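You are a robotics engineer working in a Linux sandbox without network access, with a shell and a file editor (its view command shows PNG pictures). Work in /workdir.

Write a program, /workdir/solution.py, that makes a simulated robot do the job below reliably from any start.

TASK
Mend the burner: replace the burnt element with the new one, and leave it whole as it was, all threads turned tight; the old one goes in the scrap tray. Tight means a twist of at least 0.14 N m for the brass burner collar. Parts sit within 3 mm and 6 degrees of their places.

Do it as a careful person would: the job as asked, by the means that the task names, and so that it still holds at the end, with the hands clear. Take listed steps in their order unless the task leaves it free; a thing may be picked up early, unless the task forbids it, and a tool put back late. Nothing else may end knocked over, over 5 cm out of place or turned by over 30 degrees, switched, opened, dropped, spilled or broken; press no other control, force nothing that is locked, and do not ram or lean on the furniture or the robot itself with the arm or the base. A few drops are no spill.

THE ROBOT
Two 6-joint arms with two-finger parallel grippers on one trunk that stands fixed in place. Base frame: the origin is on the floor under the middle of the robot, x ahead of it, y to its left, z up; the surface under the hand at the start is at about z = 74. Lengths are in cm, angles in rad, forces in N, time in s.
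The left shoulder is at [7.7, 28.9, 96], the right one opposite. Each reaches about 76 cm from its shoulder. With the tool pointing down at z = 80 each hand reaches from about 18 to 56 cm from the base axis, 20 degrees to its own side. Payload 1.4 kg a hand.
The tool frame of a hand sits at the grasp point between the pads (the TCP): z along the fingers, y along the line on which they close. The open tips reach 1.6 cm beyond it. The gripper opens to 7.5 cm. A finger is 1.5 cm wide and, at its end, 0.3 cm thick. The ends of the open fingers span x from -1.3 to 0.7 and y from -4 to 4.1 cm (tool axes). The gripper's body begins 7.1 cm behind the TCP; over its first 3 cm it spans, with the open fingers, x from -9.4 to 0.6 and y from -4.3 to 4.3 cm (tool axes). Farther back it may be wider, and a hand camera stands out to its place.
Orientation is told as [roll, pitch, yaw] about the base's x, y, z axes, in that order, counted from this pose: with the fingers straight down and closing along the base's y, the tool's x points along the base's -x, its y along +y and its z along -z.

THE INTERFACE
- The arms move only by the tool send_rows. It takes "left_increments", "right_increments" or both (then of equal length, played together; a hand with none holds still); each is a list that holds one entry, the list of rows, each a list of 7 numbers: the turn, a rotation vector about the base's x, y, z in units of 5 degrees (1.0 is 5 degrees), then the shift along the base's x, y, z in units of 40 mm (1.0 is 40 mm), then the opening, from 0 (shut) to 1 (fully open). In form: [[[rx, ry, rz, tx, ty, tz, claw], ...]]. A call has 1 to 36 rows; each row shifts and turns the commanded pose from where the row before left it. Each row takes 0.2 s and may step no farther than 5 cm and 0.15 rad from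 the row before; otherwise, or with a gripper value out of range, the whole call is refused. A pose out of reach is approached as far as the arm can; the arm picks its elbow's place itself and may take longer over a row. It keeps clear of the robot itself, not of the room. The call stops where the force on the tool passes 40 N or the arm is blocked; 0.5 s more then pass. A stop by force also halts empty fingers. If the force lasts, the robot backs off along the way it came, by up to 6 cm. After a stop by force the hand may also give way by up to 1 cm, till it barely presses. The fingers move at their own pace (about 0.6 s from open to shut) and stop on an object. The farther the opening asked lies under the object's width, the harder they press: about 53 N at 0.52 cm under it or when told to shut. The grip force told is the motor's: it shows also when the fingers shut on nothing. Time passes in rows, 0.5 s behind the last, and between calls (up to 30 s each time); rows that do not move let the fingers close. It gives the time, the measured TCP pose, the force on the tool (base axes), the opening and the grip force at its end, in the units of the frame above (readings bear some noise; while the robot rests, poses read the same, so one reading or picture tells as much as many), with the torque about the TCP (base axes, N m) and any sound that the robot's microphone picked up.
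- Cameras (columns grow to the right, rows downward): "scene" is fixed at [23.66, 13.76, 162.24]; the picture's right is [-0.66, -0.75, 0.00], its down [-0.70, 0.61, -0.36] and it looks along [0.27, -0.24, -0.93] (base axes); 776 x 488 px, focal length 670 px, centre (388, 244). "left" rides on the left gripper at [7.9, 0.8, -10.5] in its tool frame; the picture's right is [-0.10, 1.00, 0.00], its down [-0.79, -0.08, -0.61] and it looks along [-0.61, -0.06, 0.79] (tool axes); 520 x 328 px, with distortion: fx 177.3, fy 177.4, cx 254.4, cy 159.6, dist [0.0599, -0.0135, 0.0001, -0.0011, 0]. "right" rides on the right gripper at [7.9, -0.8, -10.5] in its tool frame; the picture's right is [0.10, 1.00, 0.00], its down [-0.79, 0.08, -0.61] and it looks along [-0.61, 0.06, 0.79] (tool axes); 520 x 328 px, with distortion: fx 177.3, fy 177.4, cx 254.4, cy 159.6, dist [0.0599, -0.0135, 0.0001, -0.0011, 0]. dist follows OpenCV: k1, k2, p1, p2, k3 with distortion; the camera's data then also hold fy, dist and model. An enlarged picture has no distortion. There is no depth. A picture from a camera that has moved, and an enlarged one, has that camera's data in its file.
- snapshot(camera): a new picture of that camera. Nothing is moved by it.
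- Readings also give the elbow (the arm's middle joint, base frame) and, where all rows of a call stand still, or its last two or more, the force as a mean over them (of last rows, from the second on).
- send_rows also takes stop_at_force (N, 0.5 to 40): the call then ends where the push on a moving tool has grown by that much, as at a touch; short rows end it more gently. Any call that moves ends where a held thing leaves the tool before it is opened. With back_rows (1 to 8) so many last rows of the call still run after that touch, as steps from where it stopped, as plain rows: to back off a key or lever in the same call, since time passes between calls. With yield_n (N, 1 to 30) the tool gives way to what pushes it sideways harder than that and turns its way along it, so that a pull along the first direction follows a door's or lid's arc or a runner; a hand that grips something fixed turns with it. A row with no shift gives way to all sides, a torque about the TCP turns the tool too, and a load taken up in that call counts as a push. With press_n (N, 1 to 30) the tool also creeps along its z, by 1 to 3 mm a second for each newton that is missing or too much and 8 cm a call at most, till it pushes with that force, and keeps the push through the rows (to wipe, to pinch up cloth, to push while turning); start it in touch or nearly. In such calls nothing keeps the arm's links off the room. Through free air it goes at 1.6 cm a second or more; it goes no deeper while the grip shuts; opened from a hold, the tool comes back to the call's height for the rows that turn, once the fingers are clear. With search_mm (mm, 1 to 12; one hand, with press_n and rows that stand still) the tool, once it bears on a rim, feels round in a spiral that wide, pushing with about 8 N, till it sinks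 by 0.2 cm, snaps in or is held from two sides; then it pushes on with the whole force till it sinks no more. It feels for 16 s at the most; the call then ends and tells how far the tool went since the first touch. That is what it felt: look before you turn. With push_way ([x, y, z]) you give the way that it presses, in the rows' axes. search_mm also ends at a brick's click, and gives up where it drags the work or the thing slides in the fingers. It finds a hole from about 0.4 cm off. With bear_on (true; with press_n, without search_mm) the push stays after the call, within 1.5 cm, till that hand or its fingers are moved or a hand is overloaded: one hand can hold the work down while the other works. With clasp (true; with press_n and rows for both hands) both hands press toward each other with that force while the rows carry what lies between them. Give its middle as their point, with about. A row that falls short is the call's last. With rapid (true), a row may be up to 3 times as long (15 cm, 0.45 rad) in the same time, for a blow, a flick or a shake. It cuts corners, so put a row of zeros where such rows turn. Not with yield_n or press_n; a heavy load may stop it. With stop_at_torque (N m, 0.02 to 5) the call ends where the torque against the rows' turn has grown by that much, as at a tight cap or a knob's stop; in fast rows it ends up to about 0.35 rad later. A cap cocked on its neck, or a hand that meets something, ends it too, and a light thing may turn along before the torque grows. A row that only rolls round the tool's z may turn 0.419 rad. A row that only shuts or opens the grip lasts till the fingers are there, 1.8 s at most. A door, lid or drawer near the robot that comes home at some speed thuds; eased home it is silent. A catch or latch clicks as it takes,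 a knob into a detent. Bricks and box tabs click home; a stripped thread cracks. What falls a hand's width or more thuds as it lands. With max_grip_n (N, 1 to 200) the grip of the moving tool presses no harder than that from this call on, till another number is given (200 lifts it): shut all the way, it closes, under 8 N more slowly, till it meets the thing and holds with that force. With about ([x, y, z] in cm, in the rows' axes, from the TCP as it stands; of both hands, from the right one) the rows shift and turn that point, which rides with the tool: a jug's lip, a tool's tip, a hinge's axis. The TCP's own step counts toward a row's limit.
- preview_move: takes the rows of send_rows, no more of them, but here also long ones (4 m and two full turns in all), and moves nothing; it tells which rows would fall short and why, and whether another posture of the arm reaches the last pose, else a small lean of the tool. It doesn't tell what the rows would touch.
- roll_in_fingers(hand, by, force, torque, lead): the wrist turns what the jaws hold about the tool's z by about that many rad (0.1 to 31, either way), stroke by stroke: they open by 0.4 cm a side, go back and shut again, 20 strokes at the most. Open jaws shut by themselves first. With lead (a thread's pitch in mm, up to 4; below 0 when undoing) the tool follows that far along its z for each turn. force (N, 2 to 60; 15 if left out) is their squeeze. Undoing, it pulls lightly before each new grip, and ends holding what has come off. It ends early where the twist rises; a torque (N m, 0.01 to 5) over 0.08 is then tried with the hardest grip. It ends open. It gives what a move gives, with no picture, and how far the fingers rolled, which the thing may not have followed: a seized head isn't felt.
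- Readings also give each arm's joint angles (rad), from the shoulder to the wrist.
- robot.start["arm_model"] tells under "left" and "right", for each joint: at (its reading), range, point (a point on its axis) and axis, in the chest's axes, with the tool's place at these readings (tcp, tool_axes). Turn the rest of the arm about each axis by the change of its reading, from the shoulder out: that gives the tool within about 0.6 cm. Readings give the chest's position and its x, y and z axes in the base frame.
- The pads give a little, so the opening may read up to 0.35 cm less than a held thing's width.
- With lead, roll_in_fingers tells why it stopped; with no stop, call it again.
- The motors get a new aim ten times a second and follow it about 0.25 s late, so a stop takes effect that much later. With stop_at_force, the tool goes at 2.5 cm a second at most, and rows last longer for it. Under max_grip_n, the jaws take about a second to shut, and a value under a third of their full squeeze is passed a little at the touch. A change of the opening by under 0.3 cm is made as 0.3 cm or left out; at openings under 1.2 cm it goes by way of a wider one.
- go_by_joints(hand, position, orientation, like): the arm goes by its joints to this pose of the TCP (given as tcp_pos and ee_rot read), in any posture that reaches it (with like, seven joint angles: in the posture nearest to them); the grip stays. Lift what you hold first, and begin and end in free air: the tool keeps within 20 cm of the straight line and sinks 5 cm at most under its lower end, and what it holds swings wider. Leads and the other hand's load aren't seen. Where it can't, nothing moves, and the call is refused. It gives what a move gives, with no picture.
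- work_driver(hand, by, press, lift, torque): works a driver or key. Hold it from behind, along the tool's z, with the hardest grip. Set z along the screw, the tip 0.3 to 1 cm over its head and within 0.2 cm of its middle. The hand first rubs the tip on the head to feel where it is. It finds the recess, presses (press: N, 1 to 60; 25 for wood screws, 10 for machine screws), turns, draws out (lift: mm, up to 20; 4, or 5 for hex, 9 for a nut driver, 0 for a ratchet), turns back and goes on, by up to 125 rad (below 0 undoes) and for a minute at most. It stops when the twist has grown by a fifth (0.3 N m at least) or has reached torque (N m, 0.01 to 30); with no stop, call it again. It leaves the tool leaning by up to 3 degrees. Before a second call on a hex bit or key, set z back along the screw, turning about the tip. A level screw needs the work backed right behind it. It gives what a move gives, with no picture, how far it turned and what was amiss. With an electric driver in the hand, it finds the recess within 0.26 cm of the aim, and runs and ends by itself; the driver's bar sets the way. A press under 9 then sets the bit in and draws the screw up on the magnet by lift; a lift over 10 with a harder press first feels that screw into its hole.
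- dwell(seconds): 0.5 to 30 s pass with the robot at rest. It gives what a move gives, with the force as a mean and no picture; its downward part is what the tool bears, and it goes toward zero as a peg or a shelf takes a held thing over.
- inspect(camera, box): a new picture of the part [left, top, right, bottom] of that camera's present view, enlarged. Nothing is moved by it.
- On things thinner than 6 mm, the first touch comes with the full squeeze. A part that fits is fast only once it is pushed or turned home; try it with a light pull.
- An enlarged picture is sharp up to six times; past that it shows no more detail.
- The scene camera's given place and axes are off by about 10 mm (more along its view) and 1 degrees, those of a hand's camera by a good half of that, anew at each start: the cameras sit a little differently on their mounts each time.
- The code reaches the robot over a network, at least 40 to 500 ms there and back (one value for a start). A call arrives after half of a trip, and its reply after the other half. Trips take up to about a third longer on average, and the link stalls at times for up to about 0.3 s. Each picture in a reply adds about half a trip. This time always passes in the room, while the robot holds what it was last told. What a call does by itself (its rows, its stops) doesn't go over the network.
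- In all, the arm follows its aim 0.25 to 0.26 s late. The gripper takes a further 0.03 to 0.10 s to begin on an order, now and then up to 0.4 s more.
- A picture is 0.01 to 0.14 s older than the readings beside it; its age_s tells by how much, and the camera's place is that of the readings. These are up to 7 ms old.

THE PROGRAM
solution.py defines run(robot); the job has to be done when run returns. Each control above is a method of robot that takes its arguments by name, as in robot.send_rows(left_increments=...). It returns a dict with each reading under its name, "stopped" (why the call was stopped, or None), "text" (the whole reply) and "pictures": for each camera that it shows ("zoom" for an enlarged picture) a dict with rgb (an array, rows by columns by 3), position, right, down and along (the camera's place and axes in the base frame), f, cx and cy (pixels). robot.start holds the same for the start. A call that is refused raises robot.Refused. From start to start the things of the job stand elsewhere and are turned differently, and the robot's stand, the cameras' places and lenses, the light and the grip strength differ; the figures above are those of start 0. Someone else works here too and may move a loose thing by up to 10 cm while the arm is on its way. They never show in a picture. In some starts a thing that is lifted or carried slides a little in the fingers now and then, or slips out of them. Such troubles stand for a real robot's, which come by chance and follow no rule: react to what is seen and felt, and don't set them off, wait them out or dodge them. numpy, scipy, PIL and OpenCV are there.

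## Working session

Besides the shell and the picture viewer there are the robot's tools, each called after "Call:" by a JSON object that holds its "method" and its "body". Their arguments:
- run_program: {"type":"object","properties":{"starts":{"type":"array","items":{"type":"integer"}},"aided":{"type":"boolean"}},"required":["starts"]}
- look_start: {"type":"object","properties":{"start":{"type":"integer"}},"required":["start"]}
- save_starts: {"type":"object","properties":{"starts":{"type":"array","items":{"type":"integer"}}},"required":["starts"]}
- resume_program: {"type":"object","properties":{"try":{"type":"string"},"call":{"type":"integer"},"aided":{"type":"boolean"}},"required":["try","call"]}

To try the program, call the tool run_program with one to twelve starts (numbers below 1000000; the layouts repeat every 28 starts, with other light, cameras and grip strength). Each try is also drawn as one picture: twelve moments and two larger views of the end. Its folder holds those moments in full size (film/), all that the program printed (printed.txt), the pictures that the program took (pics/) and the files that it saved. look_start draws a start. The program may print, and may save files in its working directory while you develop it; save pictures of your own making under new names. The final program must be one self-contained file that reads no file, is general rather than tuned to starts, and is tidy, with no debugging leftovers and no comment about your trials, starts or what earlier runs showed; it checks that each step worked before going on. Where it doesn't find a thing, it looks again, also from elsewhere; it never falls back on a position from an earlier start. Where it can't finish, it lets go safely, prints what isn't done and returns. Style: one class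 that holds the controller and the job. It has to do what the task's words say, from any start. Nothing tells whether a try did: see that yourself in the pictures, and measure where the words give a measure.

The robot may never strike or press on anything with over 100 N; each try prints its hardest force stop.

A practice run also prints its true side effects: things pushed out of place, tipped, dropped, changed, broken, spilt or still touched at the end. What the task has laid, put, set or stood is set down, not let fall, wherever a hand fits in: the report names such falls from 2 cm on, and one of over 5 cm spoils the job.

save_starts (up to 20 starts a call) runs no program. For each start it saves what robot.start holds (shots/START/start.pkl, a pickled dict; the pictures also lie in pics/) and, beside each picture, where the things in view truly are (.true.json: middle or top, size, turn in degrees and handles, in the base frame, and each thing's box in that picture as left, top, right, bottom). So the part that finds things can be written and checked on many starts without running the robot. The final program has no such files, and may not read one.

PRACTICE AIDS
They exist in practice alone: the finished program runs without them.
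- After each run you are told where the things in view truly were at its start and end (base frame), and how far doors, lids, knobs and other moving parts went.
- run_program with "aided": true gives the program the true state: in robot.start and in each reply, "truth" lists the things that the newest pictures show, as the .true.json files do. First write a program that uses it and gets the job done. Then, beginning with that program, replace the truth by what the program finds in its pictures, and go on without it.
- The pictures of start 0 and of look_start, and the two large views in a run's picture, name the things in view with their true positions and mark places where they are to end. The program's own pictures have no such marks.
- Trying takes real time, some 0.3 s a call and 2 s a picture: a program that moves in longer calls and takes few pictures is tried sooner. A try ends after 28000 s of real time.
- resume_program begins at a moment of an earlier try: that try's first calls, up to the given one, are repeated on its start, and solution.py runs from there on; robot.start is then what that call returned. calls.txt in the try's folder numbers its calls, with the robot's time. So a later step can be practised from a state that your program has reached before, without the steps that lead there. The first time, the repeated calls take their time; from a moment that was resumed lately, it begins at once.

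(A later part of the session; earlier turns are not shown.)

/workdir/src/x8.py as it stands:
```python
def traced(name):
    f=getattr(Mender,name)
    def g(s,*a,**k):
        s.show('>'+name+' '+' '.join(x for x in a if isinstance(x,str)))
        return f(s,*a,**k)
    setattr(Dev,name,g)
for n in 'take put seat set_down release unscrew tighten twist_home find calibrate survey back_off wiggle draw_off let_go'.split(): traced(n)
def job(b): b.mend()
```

View /workdir/view/a.png

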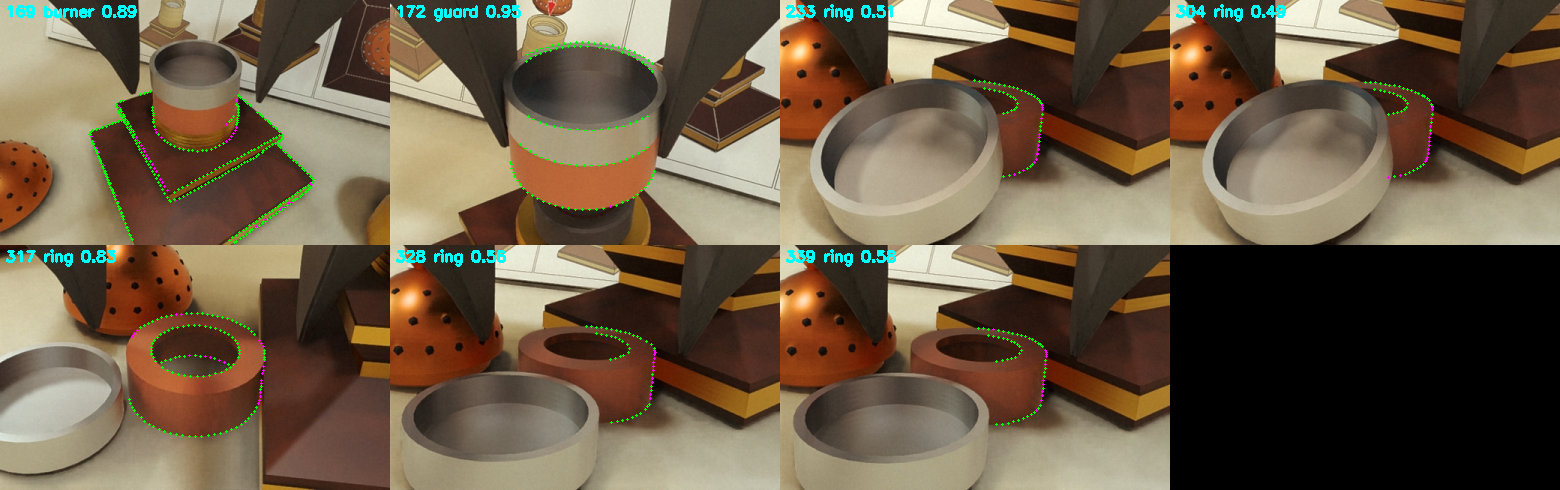

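```bash
cd /workdir/src && ls && wc -l [a-k]_*.py dev.py x8.py && cat a_data.py | head -c 14000
```

```text
a_data.py
all28.sh
b_geo.py
br.sh
c_ctl.py
d_job.py
dev.py
e1.py
ed.py
f1.py
g1.py
g2.py
g3.py
g4.py
g5.py
g6.py
ho.py
lg.sh
m1.py
m2.py
mk.sh
mock.py
mv.py
o1.py
o2.py
o3.py
o4.py
o5.py
o6.py
o7.py
o8.py
o9.py
off.py
old
probe.py
pv.py
pv2.py
r1.py
r2.py
rel.py
res.py
room.py
rp.py
sh.py
sh2.py
smoke.py
tp.py
tw.py
us.py
x1.py
x10.py
x11.py
x12.py
x2.py
x3.py
x4.py
x5.py
x6.py
x7.py
x8.py
x9.py
  147 a_data.py
  448 b_geo.py
  567 c_ctl.py
  533 d_job.py
   74 dev.py
    8 x8.py
 1777 total
"""Mend the incense burner: take it apart, change the element and put it together again.

Every thing is a solid of known profile, and its pose is measured by fitting that solid's edges
to enlarged pictures of the hand cameras. Sightings of the burner and of the hand's own fingers
also feed a Kalman filter that learns how the arm and its camera differ from their readings.
Lengths are in cm, angles in rad, and poses are 4x4 matrices.
"""
from collections import Counter, namedtuple
from contextlib import suppress
from functools import reduce
from itertools import dropwhile, islice, product

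import cv2
import numpy as np
from numpy.linalg import inv, norm
from scipy.spatial.transform import Rotation

TABLE_Z = 74.0
ZENITH = np.array([40.0, 0, 5000])
SIDE = {"left": 1, "right": -1}

TABLE, WOOD, GOLD, BRASS, RIM = (170, 165, 140), (58, 28, 22), (110, 70, 22), (140, 92, 20), (105, 70, 15)
COPPER, CLAY, STEEL, SHADE, RED = (135, 55, 18), (160, 70, 38), (140, 130, 105), (84, 73, 61), (140, 30, 22)
BRICK, DIM = (120, 55, 32), (73, 62, 50)
WHITE, GREY, COIL, SOOT, EMBER = (200, 195, 175), (145, 135, 105), (140, 70, 30), (62, 50, 40), (85, 42, 28)


def element(top, side, coil):
    rings = [(r, 2.4, colour) for r, colour in zip((1.27, 1.13, 0.87, 0.72, 0.46, 0.32), (top, coil) * 3)]
    return [(0, 1, side), (1.67, 1.03, side), (1.8, 1.13, side), (1.8, 2.3, side), (1.71, 2.38, top), *rings,
            (0, 2.4, top)]


# Profiles: radius, height, and the colour of the face that ends there.
SHAPES = {
    "base": [(0, 0.2, WOOD), (5.5, 0.23, WOOD), (5.52, 0.44, WOOD), (5.54, 1.31, GOLD), (5.52, 1.59, WOOD),
             (3.04, 3.02, WOOD), (3.05, 3.52, GOLD), (3.67, 4.5, WOOD), (3.64, 5, GOLD), (0, 5, WOOD)],
    "neck": [(0, 5, BRASS), (2.5, 5, BRASS), (2.5, 6, BRASS), (2.33, 6.22, BRASS), (0, 6.2, BRASS)],
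    "collar": [(2.55, 0, BRASS), (2.96, 0.02, BRASS), (2.99, 1.7, BRASS), (2.85, 2.1, BRASS), (2.83, 3.8, BRASS),
               (2.89, 4.1, BRASS), (2.95, 5.1, BRASS), (2.61, 5.1, RIM), (2.4, 4.3, BRASS), (2, 4.28, BRASS),
               (2.06, 3.94, RIM), (2.45, 3.9, RIM), (2.55, 0, RIM)],
    "dome": [(0, 0, COPPER), (2.3, 0, COPPER), (2.4, 0.7, COPPER), (2.91, 0.68, COPPER), (2.81, 1.53, COPPER),
             (2.52, 2.18, COPPER), (1.89, 2.98, COPPER), (1.05, 3.5, COPPER), (0.39, 3.76, COPPER),
             (0.68, 4.18, COPPER), (0.68, 5.28, COPPER), (0.2, 5.8, COPPER), (0, 5.8, COPPER)],
    "ring": [(1.92, 0, CLAY), (2.34, 0, CLAY), (2.34, 1.7, CLAY), (1.49, 1.7, CLAY), (1.49, 1.45, BRICK),
             (1.92, 1.45, BRICK), (1.92, 0, BRICK)],
    "dish": [(0, 0, STEEL), (1.35, 0, SHADE), (1.35, 0.3, STEEL), (2.34, 0.3, SHADE), (2.34, 1.5, STEEL),
             (2.1, 1.5, SHADE), (2.1, 0.5, SOOT), (0, 0.5, DIM)],
    "old": element(SOOT, SOOT, EMBER),
    "new": element(WHITE, GREY, COIL),
    "pin": [(0, 0, BRASS), (0.07, 0, BRASS), (0.17, 0.2, BRASS), (0.17, 1, BRASS)],
    "tray": [(0, 0, RED), (5, 0, RED), (5, 2.2, RED), (4.6, 2.2, RED), (4.6, 0.4, RED), (0, 0.4, RED)],
}
SQUARE = {"base", "tray"}


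def up(z):
    """The pose, or the shift, z above the origin."""
    out = np.eye(4)
    out[2, 3] = z
    return out


# The solids of each thing. The guard ring and the dish that sits in it are moved as one, unless they come apart.
BODIES = {
    "burner": [("base", up(0)), ("neck", up(0))],
    "tray": [("tray", np.diag([1.2, 1, 1, 1]))],
    "guard": [("ring", up(0)), ("dish", up(1.4))],
    **{name: [(name, up(0))] for name in ("dome", "collar", "dish", "ring", "old", "new")},
}

# seat: height of the part's foot in the whole burner; entry: how far it slides on to get there;
# width, band: its width at the grip, and the heights between which the finger tips may end;
# lean, force: the best lean of the hand, and its grip; rights: the tilt from which it stands up by itself;
# rests: the tilts at which it can lie.
Part = namedtuple("Part", "title seat entry width band lean force rights rests")
ELEMENT_RESTS, TUBE_RESTS = (0.52, np.pi / 2, np.pi), (np.pi / 2, np.pi)
PARTS = {
    "old": Part("burnt element", 5.2, 1.0, 3.6, (1.25, 2.1), 0.45, 50, 0.4, ELEMENT_RESTS),
    "new": Part("new element", 5.2, 1.0, 3.6, (1.2, 2.1), 0.7, 200, 0.4, ELEMENT_RESTS),
    "guard": Part("guard ring with the dish", 6.2, 1.4, 4.68, (0.6, 2.6), 0.4, 25, 0.6, ()),
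    "ring": Part("guard ring", 6.2, 1.4, 4.68, (0.4, 1.3), 0.4, 25, 0.8, TUBE_RESTS),
    "dish": Part("dish", 7.6, 0.3, 4.68, (0.45, 1.2), 0.4, 25, 0.9, TUBE_RESTS),
    "collar": Part("collar", 5.2, 3.2, 5.9, (1.2, 4.5), 0.25, 35, 0.6, TUBE_RESTS),
    "dome": Part("dome", 9.6, 0.7, 1.36, (4.05, 5.4), 0.35, 30, 0.8, (2.15,)),
}
PITCH, THREAD, PIN_OFFSET = 0.25, 0.76, 0.9
TIGHT = 0.3  # N m as the motors reckon it: the twist asked for, with a margin for their friction

# How a thing shows from above: its radius and height, and the bounds of its tone.
Look = namedtuple("Look", "radius height low high")
LOOKS = {
    "burner": Look(6, 3, (-9, 0.27, 0), (-0.8, 0.7, 0.55)),
    "tray": Look(5.5, 1, (-9, 0.8, -1), (0, 9, 0.45)),
    "new": Look(2, 2, (-0.7, -1, -1), (9, 0.35, 0.35)),
    "old": Look(1.8, 2, (-9, 0, -1), (-0.6, 0.7, 0.4)),
    "guard": Look(2.3, 2, (-9, -1, -1), (-0.3, 0.9, 0.65)),
    "ring": Look(2.3, 1.5, (-9, 0.5, 0.2), (9, 1, 0.8)),
    "dish": Look(2.3, 1, (-9, -1, -1), (-0.25, 0.35, 0.45)),
    "collar": Look(3, 3, (-9, 0.15, 0.55), (9, 0.7, 9)),
    "dome": Look(2.7, 2.5, (-9, 0.45, 0.45), (9, 0.95, 1.1)),
}

# The table's surface in front of the robot, cell by cell.
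CELL = 0.5
GRID = np.dstack(np.broadcast_arrays(*np.ogrid[15:80:CELL, -70:70:CELL], TABLE_Z))

# The outline of a finger as its camera sees it, from the middle of its pad.
FINGER = np.array([(0.7, 1.92, -4.5), (0.7, 1.3, -3), (0.7, 0.62, -1.3), (0.7, 0.2, 1.55), (0.55, 0, 1.6),
                   (-0.8, 0, 1.6), (-2.09, 0, 0), (-4.62, 0.23, -2.4)])

# Points on the hand behind its finger tips (tool frame), each with the room that it needs.
HULL = np.array([(7.9, 0, -10.5, 3.5)] + [(x, y * s, z, 1) for s in (1, 0, -1) for x, y, z in (
    (0.7, 4.5, -4), (-5, 4.5, -3), (0.6, 5, -7.1), (-4.4, 5, -7.1), (-9.4, 5, -7.1), (0.6, 5, -14),
    (-9.4, 5, -14), (-12, 4, -18), (-12, 4, -26), (-4, 4, -26))])
SIGHT_LINE = np.outer((0.35, 0.5, 0.7), (*HULL[0, :3], 0))

# For each joint: how far it trails its aim by friction, how near its ends it may come, and where strain sets in.
FRICTION = np.array([3, 5, 0, 5, 4, 5, 3]) / 1000
MARGIN, COMFORT = np.array([0.05, 0.05, 0, 0.25, 0.03, 0.2, 0.08]), np.array([0.15, 0.15, 0, 0.4, 0.15, 0.3, 0.25])

# What makes up for the collar's weight on an arm that reaches along x: a turn and a shift.
COLLAR_SAG = np.array([(0, -0.012, 0), (0.23, 0, 0.42)])

# How far an arm may differ from its readings: for each joint its zero, its sag under load, its scale
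# and its play; then turn and shift of the arm's stand, of the tool from place to place, and of the camera.
ARM_SD = np.r_[[0.035] * 7, 0.001, 0.002, 0.001, 0.003, 0.006, 0.01, 0.005, [0.008] * 5, 0.003, 0.003, [0.0008] * 7,
               [0.004] * 3, [0.1] * 3, [0.003] * 3, [0.05] * 3, [0.01] * 3, [0.45] * 3]
JOINTS, PLAY, STAND, DRIFT, MOUNT = slice(0, 28), slice(21, 28), slice(28, 34), slice(34, 40), slice(40, 46)
SLOT = {"left": slice(0, 46), "right": slice(46, 92), "burner": slice(92, 98)}
EDGE_NOISE = 2.0

# A fitted pose, with the share and the number of its edge points that were met, and their information matrix.
Fit = namedtuple("Fit", "frame share count info", defaults=(0.0, 0.0, None))

# A way to move a part: the tool's pose on the part, and the part's pose on the burner, the tray or the table.
Plan = namedtuple("Plan", "cost hand grip support goal")


class Mishap(Exception):
    """A step went wrong, and may be tried again."""


class Stuck(Exception):
    """The job cannot go on."""
```

```bash
cd /workdir/src && cat c_ctl.py | head -c 29000
```

```text
class Mender:
    """The controller and the job. Its methods act on self.hand, the hand that is at work."""

    def __init__(self, robot):
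        self.robot = robot
        self.now = robot.start
        self.arms = robot.start["arm_model"]
        self.lenses = robot.start["pictures"]
        self.chest = pose(square_up(robot.start["chest axes"]), robot.start["chest position"])
        self.hand = "right"
        self.claw = {hand: 1.0 for hand in SIDE}
        self.aim = {hand: self.reading(hand) for hand in SIDE}  # the poses that the motors are told
        self.sag = {hand: np.zeros(6) for hand in SIDE}  # how far these have to lie beyond the poses wanted
        self.errors = np.zeros(2 * len(ARM_SD))
        self.cov = np.diag(np.r_[ARM_SD, ARM_SD, np.ones(6)] ** 2)
        self.calibrated = set()
        self.place = {}  # poses of the things on the table
        self.stack = {name: up(PARTS[name].seat) for name in ("old", "guard", "collar", "dome")}  # in the burner
        self.whole = True  # no part of the burner has been moved yet
        self.load = None  # the part in the hand
        self.held = None  # its pose in the frame of the hand's camera
        self.lost = ["burner", "tray", "new"]  # what has to be looked for
        self.regrip = set()  # parts that have to be set down and taken anew before they go in
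        self.foiled = []  # tool poses at which a grip has failed
        self.pins_seen = False  # whether it is known how the new element's pins lie in the fingers
        self.surveyed = False  # whether the table round the burner is mapped
        self.thread = "on"  # the collar's thread: "on", "off", or "tight" once its twist has been measured
        self.sockets = 0.0  # the direction of the burner's two sockets
        self.room = np.zeros(GRID.shape[:2])  # the radius of bare table round each cell

    # ------------------------------------------------------------------------------------------ the arm

    def call(self, control, **arguments):
        reply = getattr(self.robot, control)(**arguments)
        if "clock" in reply:
            before = self.reading()
            self.now = reply
            self.forget(difference(self.reading(), before))
        return reply

    def read(self, name, hand=None):
        return np.array(self.now[f"{hand or self.hand}_{name}"], float)

    def reading(self, hand=None):
        """The tool's pose as the motors tell it."""
        turn = Rotation.from_euler("xyz", self.read("ee_rot", hand)).as_matrix()
        return pose(turn @ attitude(0, 0), self.read("tcp_pos", hand))

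    def shoulder(self, hand=None):
        return apply(self.chest, self.arms[hand or self.hand]["point"][0])

    def bearing(self, point, hand=None):
        way = point[..., :2] - self.shoulder(hand)[:2]
        return np.arctan2(way[..., 1], way[..., 0])

    def chain(self, hand, joints):
        """The joints' axes and pivots, and the tool's pose, for each row of joint angles."""
        arm, frames, axes, pivots = self.arms[hand], np.tile(self.chest, (len(joints), 1, 1)), [], []
        for axis, pivot, angles in zip(arm["axis"], arm["point"], (joints - arm["at"]).T[..., None, None]):
            axes.append(frames[:, :3, :3] @ axis)
            pivots.append(frames[:, :3] @ (*pivot, 1))
            x, y, z = axis
            twist = np.array([(0, -z, y, 0), (z, 0, -x, 0), (-y, x, 0, 0), (0, 0, 0, 0)])
            twist[:, 3] = -twist[:, :3] @ pivot
            frames = frames @ (np.eye(4) + np.sin(angles) * twist + (1 - np.cos(angles)) * (twist @ twist))
        return np.stack(axes, 1), np.stack(pivots, 1), frames @ pose(square_up(arm["tool_axes"]), arm["tcp"])

    def limits(self, hand):
        """The least and the greatest angle to use of each joint, as it truly stands."""
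        low, high = np.array(self.arms[hand]["range"]).T + self.errors[SLOT[hand]][:7] * (MARGIN > 0)
        return low + MARGIN, high - MARGIN

    def solve(self, hand, targets):
        """The postures that come nearest to tool poses: their joint angles, tool poses and the slopes between these."""
        weight = np.array([20, 20, 20, 1, 1, 1])
        joints, step = np.tile([0, 0.5, 0, 1.7, 0.5, 1.57, 0], (len(targets), 1)), 0
        joints[:, 0] = self.bearing(targets[:, :3, 3], hand)
        for _ in range(20):
            joints = np.clip(joints + step, *self.limits(hand))
            axes, pivots, tools = self.chain(hand, joints)
            slopes = np.dstack([axes, np.cross(axes, tools[:, None, :3, 3] - pivots)]) * (MARGIN > 0)[:, None]
            miss, slope = difference(targets, tools) * weight, slopes * weight
            if abs(miss).max() < 0.02:
                break
            step = np.linalg.solve(slope @ slope.swapaxes(1, 2) + 0.5 * np.eye(7), slope @ miss[..., None])[..., 0]
            step /= np.maximum(1, 2 * abs(step).max(1, keepdims=True))
        return joints, tools, slopes

    def true_tool(self, joints, reading):
        """Where the tool truly is at a reading, and its twist for each of the arm's errors."""
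        errors = self.errors[SLOT[self.hand]]
        (axes,), (pivots,), _ = self.chain(self.hand, joints[None])
        links = [((pivots[1] + pivots[3]) / 2, 1.2, 1), ((pivots[3] + pivots[4]) / 2, 1.0, 3),
                 ((pivots[4] + pivots[5]) / 2, 0.45, 4), (pivots[6], 0.4, 5),
                 ((2 * pivots[6] + reading[:3, 3]) / 3, 0.8, 6)]
        load = sum((np.arange(7) <= last) * (np.cross(middle - pivots, [0, 0, -0.098 * mass]) * axes).sum(1)
                   for middle, mass, last in links)
        factors = np.array([np.ones(7), load, joints - self.arms[self.hand]["at"], np.ones(7)])
        bent = np.eye(4)
        for axis, pivot, angle in zip(axes, pivots, (factors * errors[JOINTS].reshape(4, 7)).sum(0)):
            bent = bent @ about(pivot, axis * angle)
        stand = pose(place=errors[STAND][3:]) @ about(pivots[0], errors[STAND][:3])
        tool = nudged(stand @ bent @ reading, errors[DRIFT])
        return tool, np.c_[np.tile(np.r_[axes.T, np.cross(pivots, axes).T], 4) * factors.ravel(),
                           twists(np.eye(3), pivots[0]), twists(np.eye(3), tool[:3, 3])]

    def tool(self):
        return self.true_tool(self.read("joint angles"), self.reading())[0]

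    def mount(self):
        """The camera's pose in the tool's frame."""
        s = SIDE[self.hand]
        axes = square_up([(-0.1 * s, 1, 0), (-0.79, -0.08 * s, -0.61), (-0.61, -0.06 * s, 0.79)])
        return nudged(pose(axes, (7.9, 0.8 * s, -10.5)), self.errors[SLOT[self.hand]][MOUNT])

    def camera(self):
        return self.tool() @ self.mount()

    def as_read(self, targets):
        """The readings at which the tool truly is at these poses."""
        goals = np.array(targets)
        for _ in range(2):
            true = [self.true_tool(joints, goal)[0] for joints, goal in zip(self.solve(self.hand, goals)[0], goals)]
            goals = goals @ inv(true) @ targets
        return goals

    def slack(self):
        """How far the aim has to lie beyond the pose wanted: by the sag learnt, and by that under the heavy collar."""
        loaded = COLLAR_SAG @ rot([0, 0, -self.bearing(self.read("tcp_pos"))])
        return self.sag[self.hand] + loaded.ravel() * (self.load == "collar")

    def send(self, aims=(), **options):
        """Lead the motors through aims, and come to rest. False if a stop at a torque was asked for and came."""
        hand, steps = self.hand, []
        for last, aim in zip([self.aim[hand], *aims], aims):
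            way = difference(aim, last)
            count = int(max(norm(way[3:]) / 4.9, norm(way[:3]) / 0.149)) + 1
            steps += [way / count] * count
        steps.append(np.zeros(6))
        for batch in np.array_split(steps, (len(steps) + 35) // 36):
            rows = np.c_[np.degrees(batch[:, :3]) / 5, batch[:, 3:] / 4, [self.claw[hand]] * len(batch)]
            before = self.reading()
            reply = self.call("send_rows", **{f"{hand}_increments": [rows.tolist()]}, **options)
            hitch = reply["stopped"] or "out of reach" * ("out of reach" in reply["text"])
            if reply["stopped"]:
                self.aim[hand] = nudged(self.reading(), self.slack())
            else:
                gone = [difference(self.reading(), before)] if hitch else batch
                self.aim[hand] = reduce(nudged, gone, self.aim[hand])
            self.check_hold(slipped="left the tool" in hitch)
            if reply["stopped"] and "stop_at_torque" in options:
                return False
            if hitch:
                raise Mishap(f"the hand was stopped ({hitch})")
        return True

    def push(self, *targets, pace=0.6, shake=0.0, **options):
        """Lead the tool through true poses, whatever it meets, by pace cm a row.

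        The aim runs ahead by as much as friction holds each joint back. A shake that dies away
        at the end leaves the joints in the middle of the range in which friction holds them.
        """
        goals, last, aims = self.as_read(targets), self.reading(), []
        for goal, slope in zip(goals, self.solve(self.hand, goals)[2]):
            way = difference(goal, last)
            lead = FRICTION * np.clip(way @ np.linalg.pinv(slope) / 0.003, -1, 1) @ slope
            count = int(max(norm(way[3:]) / pace, norm(way[:3]) / 0.135)) + 1
            aims += [nudged(nudged(last, way * (row + 1) / count), lead) for row in range(count)]
            last = goal
        if shake:
            aims += [nudged(last, shake * (1 - row / 7) * np.r_[0, 0, 0, np.cos(2.2 * row + np.r_[2.2, 2.2, 0.6])])
                     for row in range(8)]
        return self.send([nudged(aim, self.slack()) for aim in aims], **options)

    def move(self, *targets, pace=2.5, exact=False):
        """Take the tool through true poses in free air, and learn from where it ends how far the arm sags."""
        way = norm(difference(targets[-1], self.tool())[3:])
        self.push(*targets, pace=pace, shake=0.7 * exact)
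        miss = difference(targets[-1], self.tool())
        if norm(miss[3:]) > 3:
            self.sag[self.hand] *= 0.5
            raise Mishap("the hand is held back")
        self.sag[self.hand] += miss * (0.9 if exact else min(0.2 + way / 50, 0.5))

    def rise(self, height):
        self.move(*self.within_reach(up(height) @ self.tool()[None]), pace=0.8)

    def within_reach(self, tools):
        return self.solve(self.hand, tools)[1]

    def fingers(self, width, force=200):
        self.claw[self.hand] = float(np.clip(width / 7.5, 0, 1))
        self.send([self.aim[self.hand]], max_grip_n=force)

    def travel(self, target, exact=False):
        """Go up, across over what stands in the way and past the trunk, and down to a pose."""
        start = self.tool()
        near, far = (pose(rot([0, 0, -self.bearing(end[:3, 3])]) @ end[:3, :3], end[:3, 3]) for end in (start, target))
        path = [nudged(near, s * difference(far, near)) for s in np.linspace(0, 1, 3 + int(apart(start, target) / 4))]
        path = np.array([nudged(frame, (0, 0, self.bearing(frame[:3, 3]), 0, 0, 0)) for frame in path])
        path[1:-1, 0, 3] += np.maximum(1.5 - off_trunk(path[1:-1]), 0)
        obstacles, spare = self.obstacles(), min(1.5 + apart(start, target) / 5, 3.5)
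        hang = 2
        if self.load:
            on_tool = inv(start) @ self.where(self.load)
            hang = max(frame[2, 3] - extent(self.load, frame @ on_tool)[0] for frame in path)
        below = (norm(obstacles[:, :2] - path[:, None, :2, 3], axis=2) < obstacles[:, 2] + 4 + spare).any(0)
        path[:, 2, 3] = np.maximum(path[:, 2, 3], max([TABLE_Z + 2.3, *obstacles[below, 3]]) + hang + spare)
        while clearance(path, obstacles).min() < spare - 0.5:
            path[:, 2, 3] = np.maximum(path[:, 2, 3], path[:, 2, 3].min() + 1)
        path = self.within_reach(path)
        self.move(path[0], *path, pace=2 if self.load else 3)
        if exact or not alike(path[-1], target, 0.03, 1):
            self.move(*self.within_reach(target[None]), pace=1.5, exact=exact)

    def view(self, point, heading=0.0, lean=0.2, back=8, height=26):
        """Go where the hand's camera looks down on a point. False if the arm has no such pose."""
        frame = pose(rot([0, 0, self.bearing(point)]), (*point[:2], TABLE_Z))
        options = np.array([frame @ pose(attitude(heading * share, lean), (shift - back, 0, height))
                            for share in (1, 0.5) for shift in (0, 4, -4, 8, -8, -14, -20)])
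        options = options[self.strain(self.hand, options) < 1]
        if len(options):
            self.travel(options[0])
        return len(options) > 0

    def withdraw(self):
        rest = pose(attitude(0, 0.3), (32, 34 * SIDE[self.hand], TABLE_Z + 30))
        if not alike(rest, self.tool(), 0.3, 5):
            self.travel(rest)

    def use(self, hand):
        """Put a hand to work, with the other one out of its way."""
        if not self.load:
            self.hand, = set(SIDE) - {hand}
            self.withdraw()
            self.hand = hand
        if hand not in self.calibrated and "burner" not in self.lost:
            self.calibrate()

    # ------------------------------------------------------------------------------------------ calibration

    def forget(self, step):
        """What was learnt of play and drift holds only near the pose where it was seen."""
        way = norm(step[3:]) + 15 * norm(step[:3])
        keep, slot = np.ones(len(self.cov)), SLOT[self.hand]
        keep[slot][PLAY], keep[slot][DRIFT] = np.exp(-way / 0.3), np.exp(-way / 12)
        self.errors[slot] *= keep[slot]
        self.cov *= np.outer(keep, keep)
        self.cov[slot, slot] += np.diag((1 - keep[slot] ** 2) * ARM_SD ** 2)

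    def expected(self, what):
        """The pose of the burner or the fingers in the camera's frame, and its slope to the filter's state."""
        tool, arm = self.true_tool(self.read("joint angles"), self.reading())
        camera = tool @ self.mount()
        thing = self.place[what] if what == "burner" else tool
        slope = np.zeros((6, len(self.cov)))
        slope[:, SLOT[self.hand]] = -np.c_[arm * (what == "burner"), twists(tool[:3, :3], camera[:3, 3])]
        slope[3:] += np.cross(slope[:3].T, thing[:3, 3]).T
        slope[:, SLOT["burner"]] = np.eye(6) * (what == "burner")
        return inv(camera) @ thing, np.kron(np.eye(2), camera[:3, :3].T) @ slope

    def sight(self, pic, what, model):
        """Correct the filter by a picture of the burner or of the fingers. False if they are not seen."""
        guess, slope = self.expected(what)
        spread = slope @ self.cov @ slope.T + np.diag([0.001] * 3 + [0.01] * 3) ** 2
        seen, share, _, info = fit(pic, [guess], model, spread)
        if share < 0.45:
            return False
        for _ in range(2):
            step = self.cov @ slope.T @ np.linalg.solve(spread, difference(seen, self.expected(what)[0]))
            self.errors += step[:len(self.errors)]
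            if "burner" in self.place:
                self.place["burner"] = nudged(self.place["burner"], step[SLOT["burner"]])
        self.cov -= self.cov @ slope.T @ np.linalg.solve(info @ spread + np.eye(6), info) @ slope @ self.cov
        self.cov = (self.cov + self.cov.T) / 2
        return True

    def assume_burner(self, frame):
        """Start the filter's burner afresh at a roughly known pose."""
        slot = SLOT["burner"]
        self.place["burner"] = pose(rot([0, 0, yaw(frame)]), (*frame[:2, 3], TABLE_Z))
        self.cov[slot], self.cov[:, slot] = 0, 0
        self.cov[slot, slot] = np.diag([0.002, 0.002, 0.1, 2, 2, 0.03]) ** 2

    def calibrate(self):
        """Look at the fingers and at the burner from several postures."""
        views = [(7.5, 0, 0.4, 6, 21), (4.5, -1, 0.3, 0, 20), (2, 1, 0.3, 0, 20), (6, 0, 0.7, 6, 20),
                 (3, 0, 0.3, 0, 19)]
        for opening, *posture in views:
            self.claw[self.hand] = opening / 7.5
            if self.view(self.place["burner"][:3, 3], *posture):
                pic = self.shoot(self.tool()[:3, 3], 4.5)
                pic["hidden"][:] = False
                self.sight(pic, "fingers", finger_edges(pic, self.read("opening")))
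                if not self.observe("burner") and not self.spot("burner", self.picture()):
                    self.lose("burner")
        self.calibrated.add(self.hand)

    # ------------------------------------------------------------------------------------------ looking

    def where(self, name):
        if name == self.load:
            return self.camera() @ self.held
        return self.place["burner"] @ self.stack[name] if name in self.stack else self.place[name]

    def things(self):
        return [*self.place, *(self.stack if "burner" in self.place else []), *([self.load] if self.load else [])]

    def solids(self, viewpoint, without):
        """The solids of the things whose places are known, in the frame of a viewpoint."""
        return [body for name in self.things() if name not in without + self.lost
                for body in placed(BODIES[name], inv(viewpoint) @ self.where(name))]

    def surface(self, eye, points, without):
        """The z at which the lines from an eye through points meet the table or a known thing."""
        viewpoint = pose(attitude(0, 0), eye)
        rays = apply(inv(viewpoint), points)
        return np.maximum(eye[2] - cast(self.solids(viewpoint, list(without)), rays / rays[:, 2:])[0], TABLE_Z)

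    def model(self, pic, name):
        """The edges of a thing, as far as the others leave them in sight. The burner, while whole, is one thing."""
        group = [name] + [part for part in self.stack if name == "burner" and self.whole]
        bodies = BODIES[name] + [body for part in group[1:] for body in placed(BODIES[part], self.stack[part])]
        return solid_edges(pic, bodies, self.solids(pic["pose"], group), 0.2 if name in PARTS else 0.25)

    def shoot(self, point, half):
        """An enlarged picture from the hand of what lies within half cm of a point."""
        lens = self.lenses[self.hand]
        size = np.array(lens["rgb"].shape[1::-1])
        local = apply(inv(self.camera()), point)
        flat = np.clip(local[:2] / max(local[2], 3), -1.4, 1.4)
        bulge = np.polyval([lens["dist"][1], lens["dist"][0], 1], flat @ flat)
        span = size * np.clip(half / max(local[2], 3) * lens["f"] / size[1], 1 / 12, 0.498)
        middle = np.clip(flat * bulge * lens["f"] + (lens["cx"], lens["cy"]), span, size - span)
        return self.picture([int(value) for value in (*(middle - span), *(middle + span))])

    def picture(self, box=None):
        """The hand camera's view or a part of it, with the camera's true pose and a mask of the hand."""
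        box = box or [0, 0, *self.lenses[self.hand]["rgb"].shape[1::-1]]
        pic = dict(self.call("inspect", camera=self.hand, box=box)["pictures"]["zoom"], pose=self.camera(), maps={})
        pic["soft"] = cv2.GaussianBlur(pic["rgb"].astype(np.float32), (0, 0), 0.7)
        finger = np.array([(0.7, 0, 1.6), (0.7, 0.3, 1.6), (-0.8, 0, 1.6), (0.7, 2.7, -6), (0.7, 0, -6),
                           (-5, 0, -2.4), (-8, 0, -6)]) + (0, self.read("opening") / 2, 0)
        hidden = np.zeros(pic["rgb"].shape[:2], np.uint8)
        for corners in (finger, finger * (1, -1, 1), list(product((0.7, -9), (5, -5), (-5.8, -13)))):
            pixels = to_pixels(pic, apply(inv(self.mount()), corners))
            cv2.fillConvexPoly(hidden, cv2.convexHull(pixels.astype(np.int32)), 1)
        pic["hidden"] = cv2.dilate(hidden, None, iterations=int(pic["f"] * 0.012) + 1) > 0
        return pic

    def measure(self, pic, name, guesses, doubt, axes=np.eye(3)):
        """The best fit of a thing to a picture. The guesses may be off by doubt, in turn and shift."""
        axes = np.kron(np.eye(2), pic["pose"][:3, :3].T @ axes)
        seen = fit(pic, inv(pic["pose"]) @ guesses, self.model(pic, name), axes * np.square(doubt) @ axes.T)
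        return seen._replace(frame=pic["pose"] @ seen.frame)

    def record(self, name, frame):
        if name == self.load:
            self.held = inv(self.camera()) @ frame
        elif name in self.stack:
            self.stack[name] = inv(self.place["burner"]) @ frame
        else:
            self.place[name] = frame if name in PARTS else pose(rot([0, 0, yaw(frame)]), (*frame[:2, 3], TABLE_Z))

    def observe(self, name, least=0.5):
        """Measure anew where a thing is, from where the hand stands. False if too few of its edges show there."""
        if name == "burner":
            return self.observe_burner()
        frame = self.where(name)
        pic = self.shoot(middle_of(name, frame), LOOKS[name].radius + (1.5 if name == self.load else 2))
        if name == self.load:
            seen = self.measure_load(pic)
        elif name in self.stack:
            seen = self.measure(pic, name, [frame], (0.03, 0.03, 0.001, 0.08, 0.08, 0.4))
        elif tilt(frame) < 0.1:
            seen = self.measure(pic, name, [frame], (0.02, 0.02, 0.1, 1, 1, 0.3))
        else:
            seen = self.measure(pic, name, [frame], (0.08, 0.08, 0.1, 1, 1, 0.7))
        if seen.share > least:
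            self.record(name, seen.frame)
        if name == "guard" and name not in self.lost and (seen.share > least or name not in self.place):
            self.check_guard(pic)
        return seen.share > least

    def measure_load(self, pic):
        """Fit the load where it was in the fingers or, if that explains the picture better, swung between them."""
        frame, tool = self.where(self.load), self.tool()
        near = self.measure(pic, self.load, [frame], (0.04, 0.05, 0.04, 0.15, 0.15, 0.15), tool[:3, :3])
        if near.share > 0.72:
            return near
        guesses = [about(apply(tool, (0, 0, 1)), tool[:3, 1] * angle) @ frame for angle in np.arange(-0.9, 1, 0.15)]
        swung = self.measure(pic, self.load, guesses, (0.1, 0.1, 0.1, 0.6, 0.3, 0.6), tool[:3, :3])
        return swung if swung.share > max(near.share, 0.5) + 0.05 and swung.count > near.count else near

    def clay_seen(self, pic, frame):
        """Whether clay shows on the wall, and on the top, of a guard ring with this pose."""
        frame = inv(pic["pose"]) @ frame
        front = np.arctan2(*inv(frame)[1::-1, 3])
        arcs = [(front + np.linspace(-1, 1, 15), 2.34, 0.9), (front + np.linspace(-2, 2, 15), 1.9, 1.7)]
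        points = apply(frame, [np.c_[r * np.cos(arc), r * np.sin(arc), 0 * arc + z] for arc, r, z in arcs])
        wall, top = (tone(sample(pic["soft"], to_pixels(pic, points)))[..., 1] > 0.45).mean(1)
        return wall > 0.25, top > 0.6

    def check_guard(self, pic):
        """Notice that the guard ring and the dish have come apart."""
        wall, top = self.clay_seen(pic, self.where("guard"))
        if top or not wall:
            self.split_guard("ring" if wall else "dish")

    def split_guard(self, kept=None):
        """Go on with the guard ring and the dish singly. The kept one has stayed where both were."""
        frame, held = self.where("guard"), self.load == "guard"
        if "guard" in self.stack and kept == "ring":
            self.stack["ring"] = self.stack["guard"]
        self.stack.pop("guard", None)
        self.place.pop("guard", None)
        self.lost = [name for name in self.lost if name != "guard"]
        for name, at in BODIES["guard"][::-1]:
            if held and name == kept:
                self.load = name
            elif not name == kept == "ring":
                self.lost.append(name)
            self.record(name, frame @ at)
        raise Mishap("the guard ring and the dish have come apart")

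    def observe_burner(self):
        top, slope = self.stack_top(), self.expected("burner")[1][3:5]
        unsure = np.sqrt(np.trace(slope @ self.cov @ slope.T))
        pic = self.shoot(apply(self.place["burner"], (0, 0, top / 2)), 3 + top / 2 + unsure)
        for doubt in (0.03, 1.5):
            self.cov[SLOT["burner"], SLOT["burner"]] += np.diag([0, 0, doubt / 10, doubt, doubt, 0]) ** 2
            if self.sight(pic, "burner", self.model(pic, "burner")):
                if not self.stack:
                    self.find_sockets(pic)
                return True
        return False

    def find_sockets(self, pic):
        """Tell by their darkness along which side of the bare burner its two sockets lie."""
        frame = inv(self.camera()) @ self.place["burner"]
        points = [apply(frame @ spin(quarter * np.pi / 2), (PIN_OFFSET, 0, 6.15)) for quarter in range(4)]
        pixels = to_pixels(pic, np.reshape(points, (2, 2, 3)))
        light = tone(sample(cv2.erode(pic["soft"], None), pixels))[..., 0].max(0)
        if in_view(pic, pixels).all() and np.ptp(light) > 0.3:
            self.sockets = light.argmin() * np.pi / 2

    def find_pins(self):
        """Turn the new element's pose about its axis till its pins lie where brass shows, if it does so clearly."""
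        pic = self.shoot(self.where("new")[:3, 3], 2.5)
        frame = inv(pic["pose"]) @ self.where("new")
        pixels = to_pixels(pic, apply(frame, (0, 0, 0.5)) + np.mgrid[-1.5:1.5:60j, -1.5:1.5:60j, 0:1].T[0])
        warmth = tone(sample(pic["soft"], pixels))[..., 1:].sum(2).ravel()
        brass = np.clip((warmth - np.median(warmth)) / 0.6, 0, 1) - 0.5
        rays = to_rays(pic, pixels.reshape(-1, 2))
        body, angles = cast([("new", frame)], rays)[0], np.radians(np.arange(-90, 90, 1.5))
        pins = [("pin", pose(place=(side * PIN_OFFSET, 0, 0))) for side in (1, -1)]
        shown = np.array([cast(placed(pins, frame @ spin(angle)), rays)[0] < body for angle in angles])
        scores = shown @ brass
        best = scores.argmax()
        rival = scores[abs(np.sin(angles - angles[best])) > 0.6].max()
        if min(scores[best] / 0.3, (scores[best] - rival) / 0.12) > max(shown[best].sum(), 25):
            self.record("new", self.where("new") @ spin(angles[best]))
            self.pins_seen = True

    def lose(self, name):
        self.place[name] = self.where(name)
        self.stack.pop(name, None)
        self.lost.append(name)
        raise Mishap(f"the {title(name)} is not where it was")

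    def confirm(self, name):
        """Measure anew where a thing is that has to be there."""
        if not self.observe(name):
            self.lose(name)

    def spot(self, name, wide, keen=False):
        """Take a close look at whatever resembles a thing in a wide picture. True if the thing is among it."""
        look, last = LOOKS[name], self.place.get(name)
        score = likeness(wide, name, self.room)
        score[np.min([norm(GRID - self.shoulder(hand), axis=2) for hand in SIDE], axis=0) > 73] = 0
        for near, span in ((last, 12), (self.place.get("burner"), 35)):
            if near is not None:
                score /= 1 + np.minimum(norm(GRID[..., :2] - near[:2, 3], axis=2) / span, 2) ** 2
        cells = list(islice(peaks_of(score, 2 * look.radius, 0.001), 12 if keen else 5))
        closeups, best, most = {}, None, 0.5
        for (poses, doubt, askew), cell in product(resting_poses(name), cells):
            eye, point = wide["pose"][:3, 3], GRID[cell] + (0, 0, look.height)
            if askew and not keen and (last is None or norm(point[:2] - last[:2, 3]) > 14):
                continue
            if name in PARTS:
                point += (self.surface(eye, [point], PARTS) - TABLE_Z) * (eye - point) / (eye - point)[2]
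            if cell not in closeups:
                closeups[cell] = self.shoot(point, 2 * look.radius + 2)
            guesses = pose(place=point - (0, 0, look.height)) @ poses
            frame, share, *_ = self.measure(closeups[cell], name, guesses, doubt)
            share -= 0.05 * askew
            if share > most and self.may_be(name, frame, closeups[cell], 2.5 if keen else 1.1):
                best, most = frame, share
            if most > 0.72:
                break
        return best is not None and self.accept(name, best, sure=most > 0.72 and tilt(best) < 0.2)

    def spot_on_burner(self, name):
        """Look whether a part lies on or near its place in the burner."""
        if not self.observe("burner"):
            return False
        seats = [self.place["burner"] @ up(PARTS[name].seat + lift) for lift in (0, 0.9)]
        pic = self.shoot(middle_of(name, seats[0]), LOOKS[name].radius + 2.5)
        for doubt in ((0.04, 0.04, 0.001, 0.15, 0.15, 0.3), (0.15, 0.15, 0.001, 0.9, 0.9, 0.4)):
            seen = self.measure(pic, name, seats, doubt)
            if seen.share > 0.68 and self.may_be(name, seen.frame, pic, np.inf):
                del self.place[name]
                self.stack[name] = inv(self.place["burner"]) @ seen.frame
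                return True
        return False

    def may_be(self, name, frame, pic, slack):
        """Whether a thing can be where it seems to be: within slack cm of a support, and no
```

```bash
cd /workdir/src && sed -n '/def may_be/,$p' c_ctl.py
```

```text
    def may_be(self, name, frame, pic, slack):
        """Whether a thing can be where it seems to be: within slack cm of a support, and not where another part is."""
        if name not in PARTS:
            return True
        if name == "guard" and self.clay_seen(pic, frame) != (True, False):
            return False
        middle = middle_of(name, frame)
        support = self.surface(ZENITH, middle + list(product((0, 1.5, -1.5), (0, 1.5, -1.5), [0])), PARTS).max()
        others = [other for other in self.place if other in PARTS and other not in self.lost]
        return TABLE_Z - 1.2 < extent(name, frame)[0] < support + slack and all(
            norm((middle - middle_of(other, self.place[other]))[:2]) > 2.5
            for other in others if {name, other} != {"ring", "dish"})

    def accept(self, name, frame, sure):
        """Note a thing as found. Unless that is sure, it also has to show from another side."""
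        if name == "burner":
            self.assume_burner(frame)
            return self.observe(name)
        before = self.place.pop(name, None)
        self.record(name, frame)
        if sure or self.view(frame[:3, 3], -0.5, 0.4, 3, 16) and self.observe(name, least=0.58):
            return True
        del self.place[name]
        if before is not None:
            self.place[name] = before
        return False

    def find(self, name):
        """Look for a lost thing: round its last place, then from elsewhere, with either hand, and more keenly."""
        hands = [self.hand] if self.load else sorted(SIDE, key=lambda hand: hand != self.hand)
        last = [self.place[name][:2, 3]] if name in self.place else []
        rounds = {False: [(39, 16), (37, 38), (52, 30), (39, -4)], True: [(50, 10), (32, 26), (46, 46), (32, 0)]}
        if name in PARTS and last and apart(self.place[name], self.place["burner"]) < 8:
            if self.view(self.place["burner"][:3, 3], 0, 0.3, 1, 19) and self.spot_on_burner(name):
                return self.lost.remove(name)
        for (keen, points), hand in product(rounds.items(), hands):
            self.use(hand)
            for point in [*last, *np.multiply(points, (1, SIDE[hand]))]:
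                if self.view(point, height=16 if self.load else 26) and self.spot(name, self.map_table(), keen):
                    return self.lost.remove(name)
            if name == "guard":
                self.split_guard()
        raise Stuck(f"the {title(name)} is nowhere to be seen")

    def map_table(self):
        """Take a wide picture, and note the bare table that it shows."""
        wide = self.picture()
        if "burner" not in self.lost:
            self.room = np.maximum(self.room, bare_table(wide, self.place["burner"]))
        return wide
```

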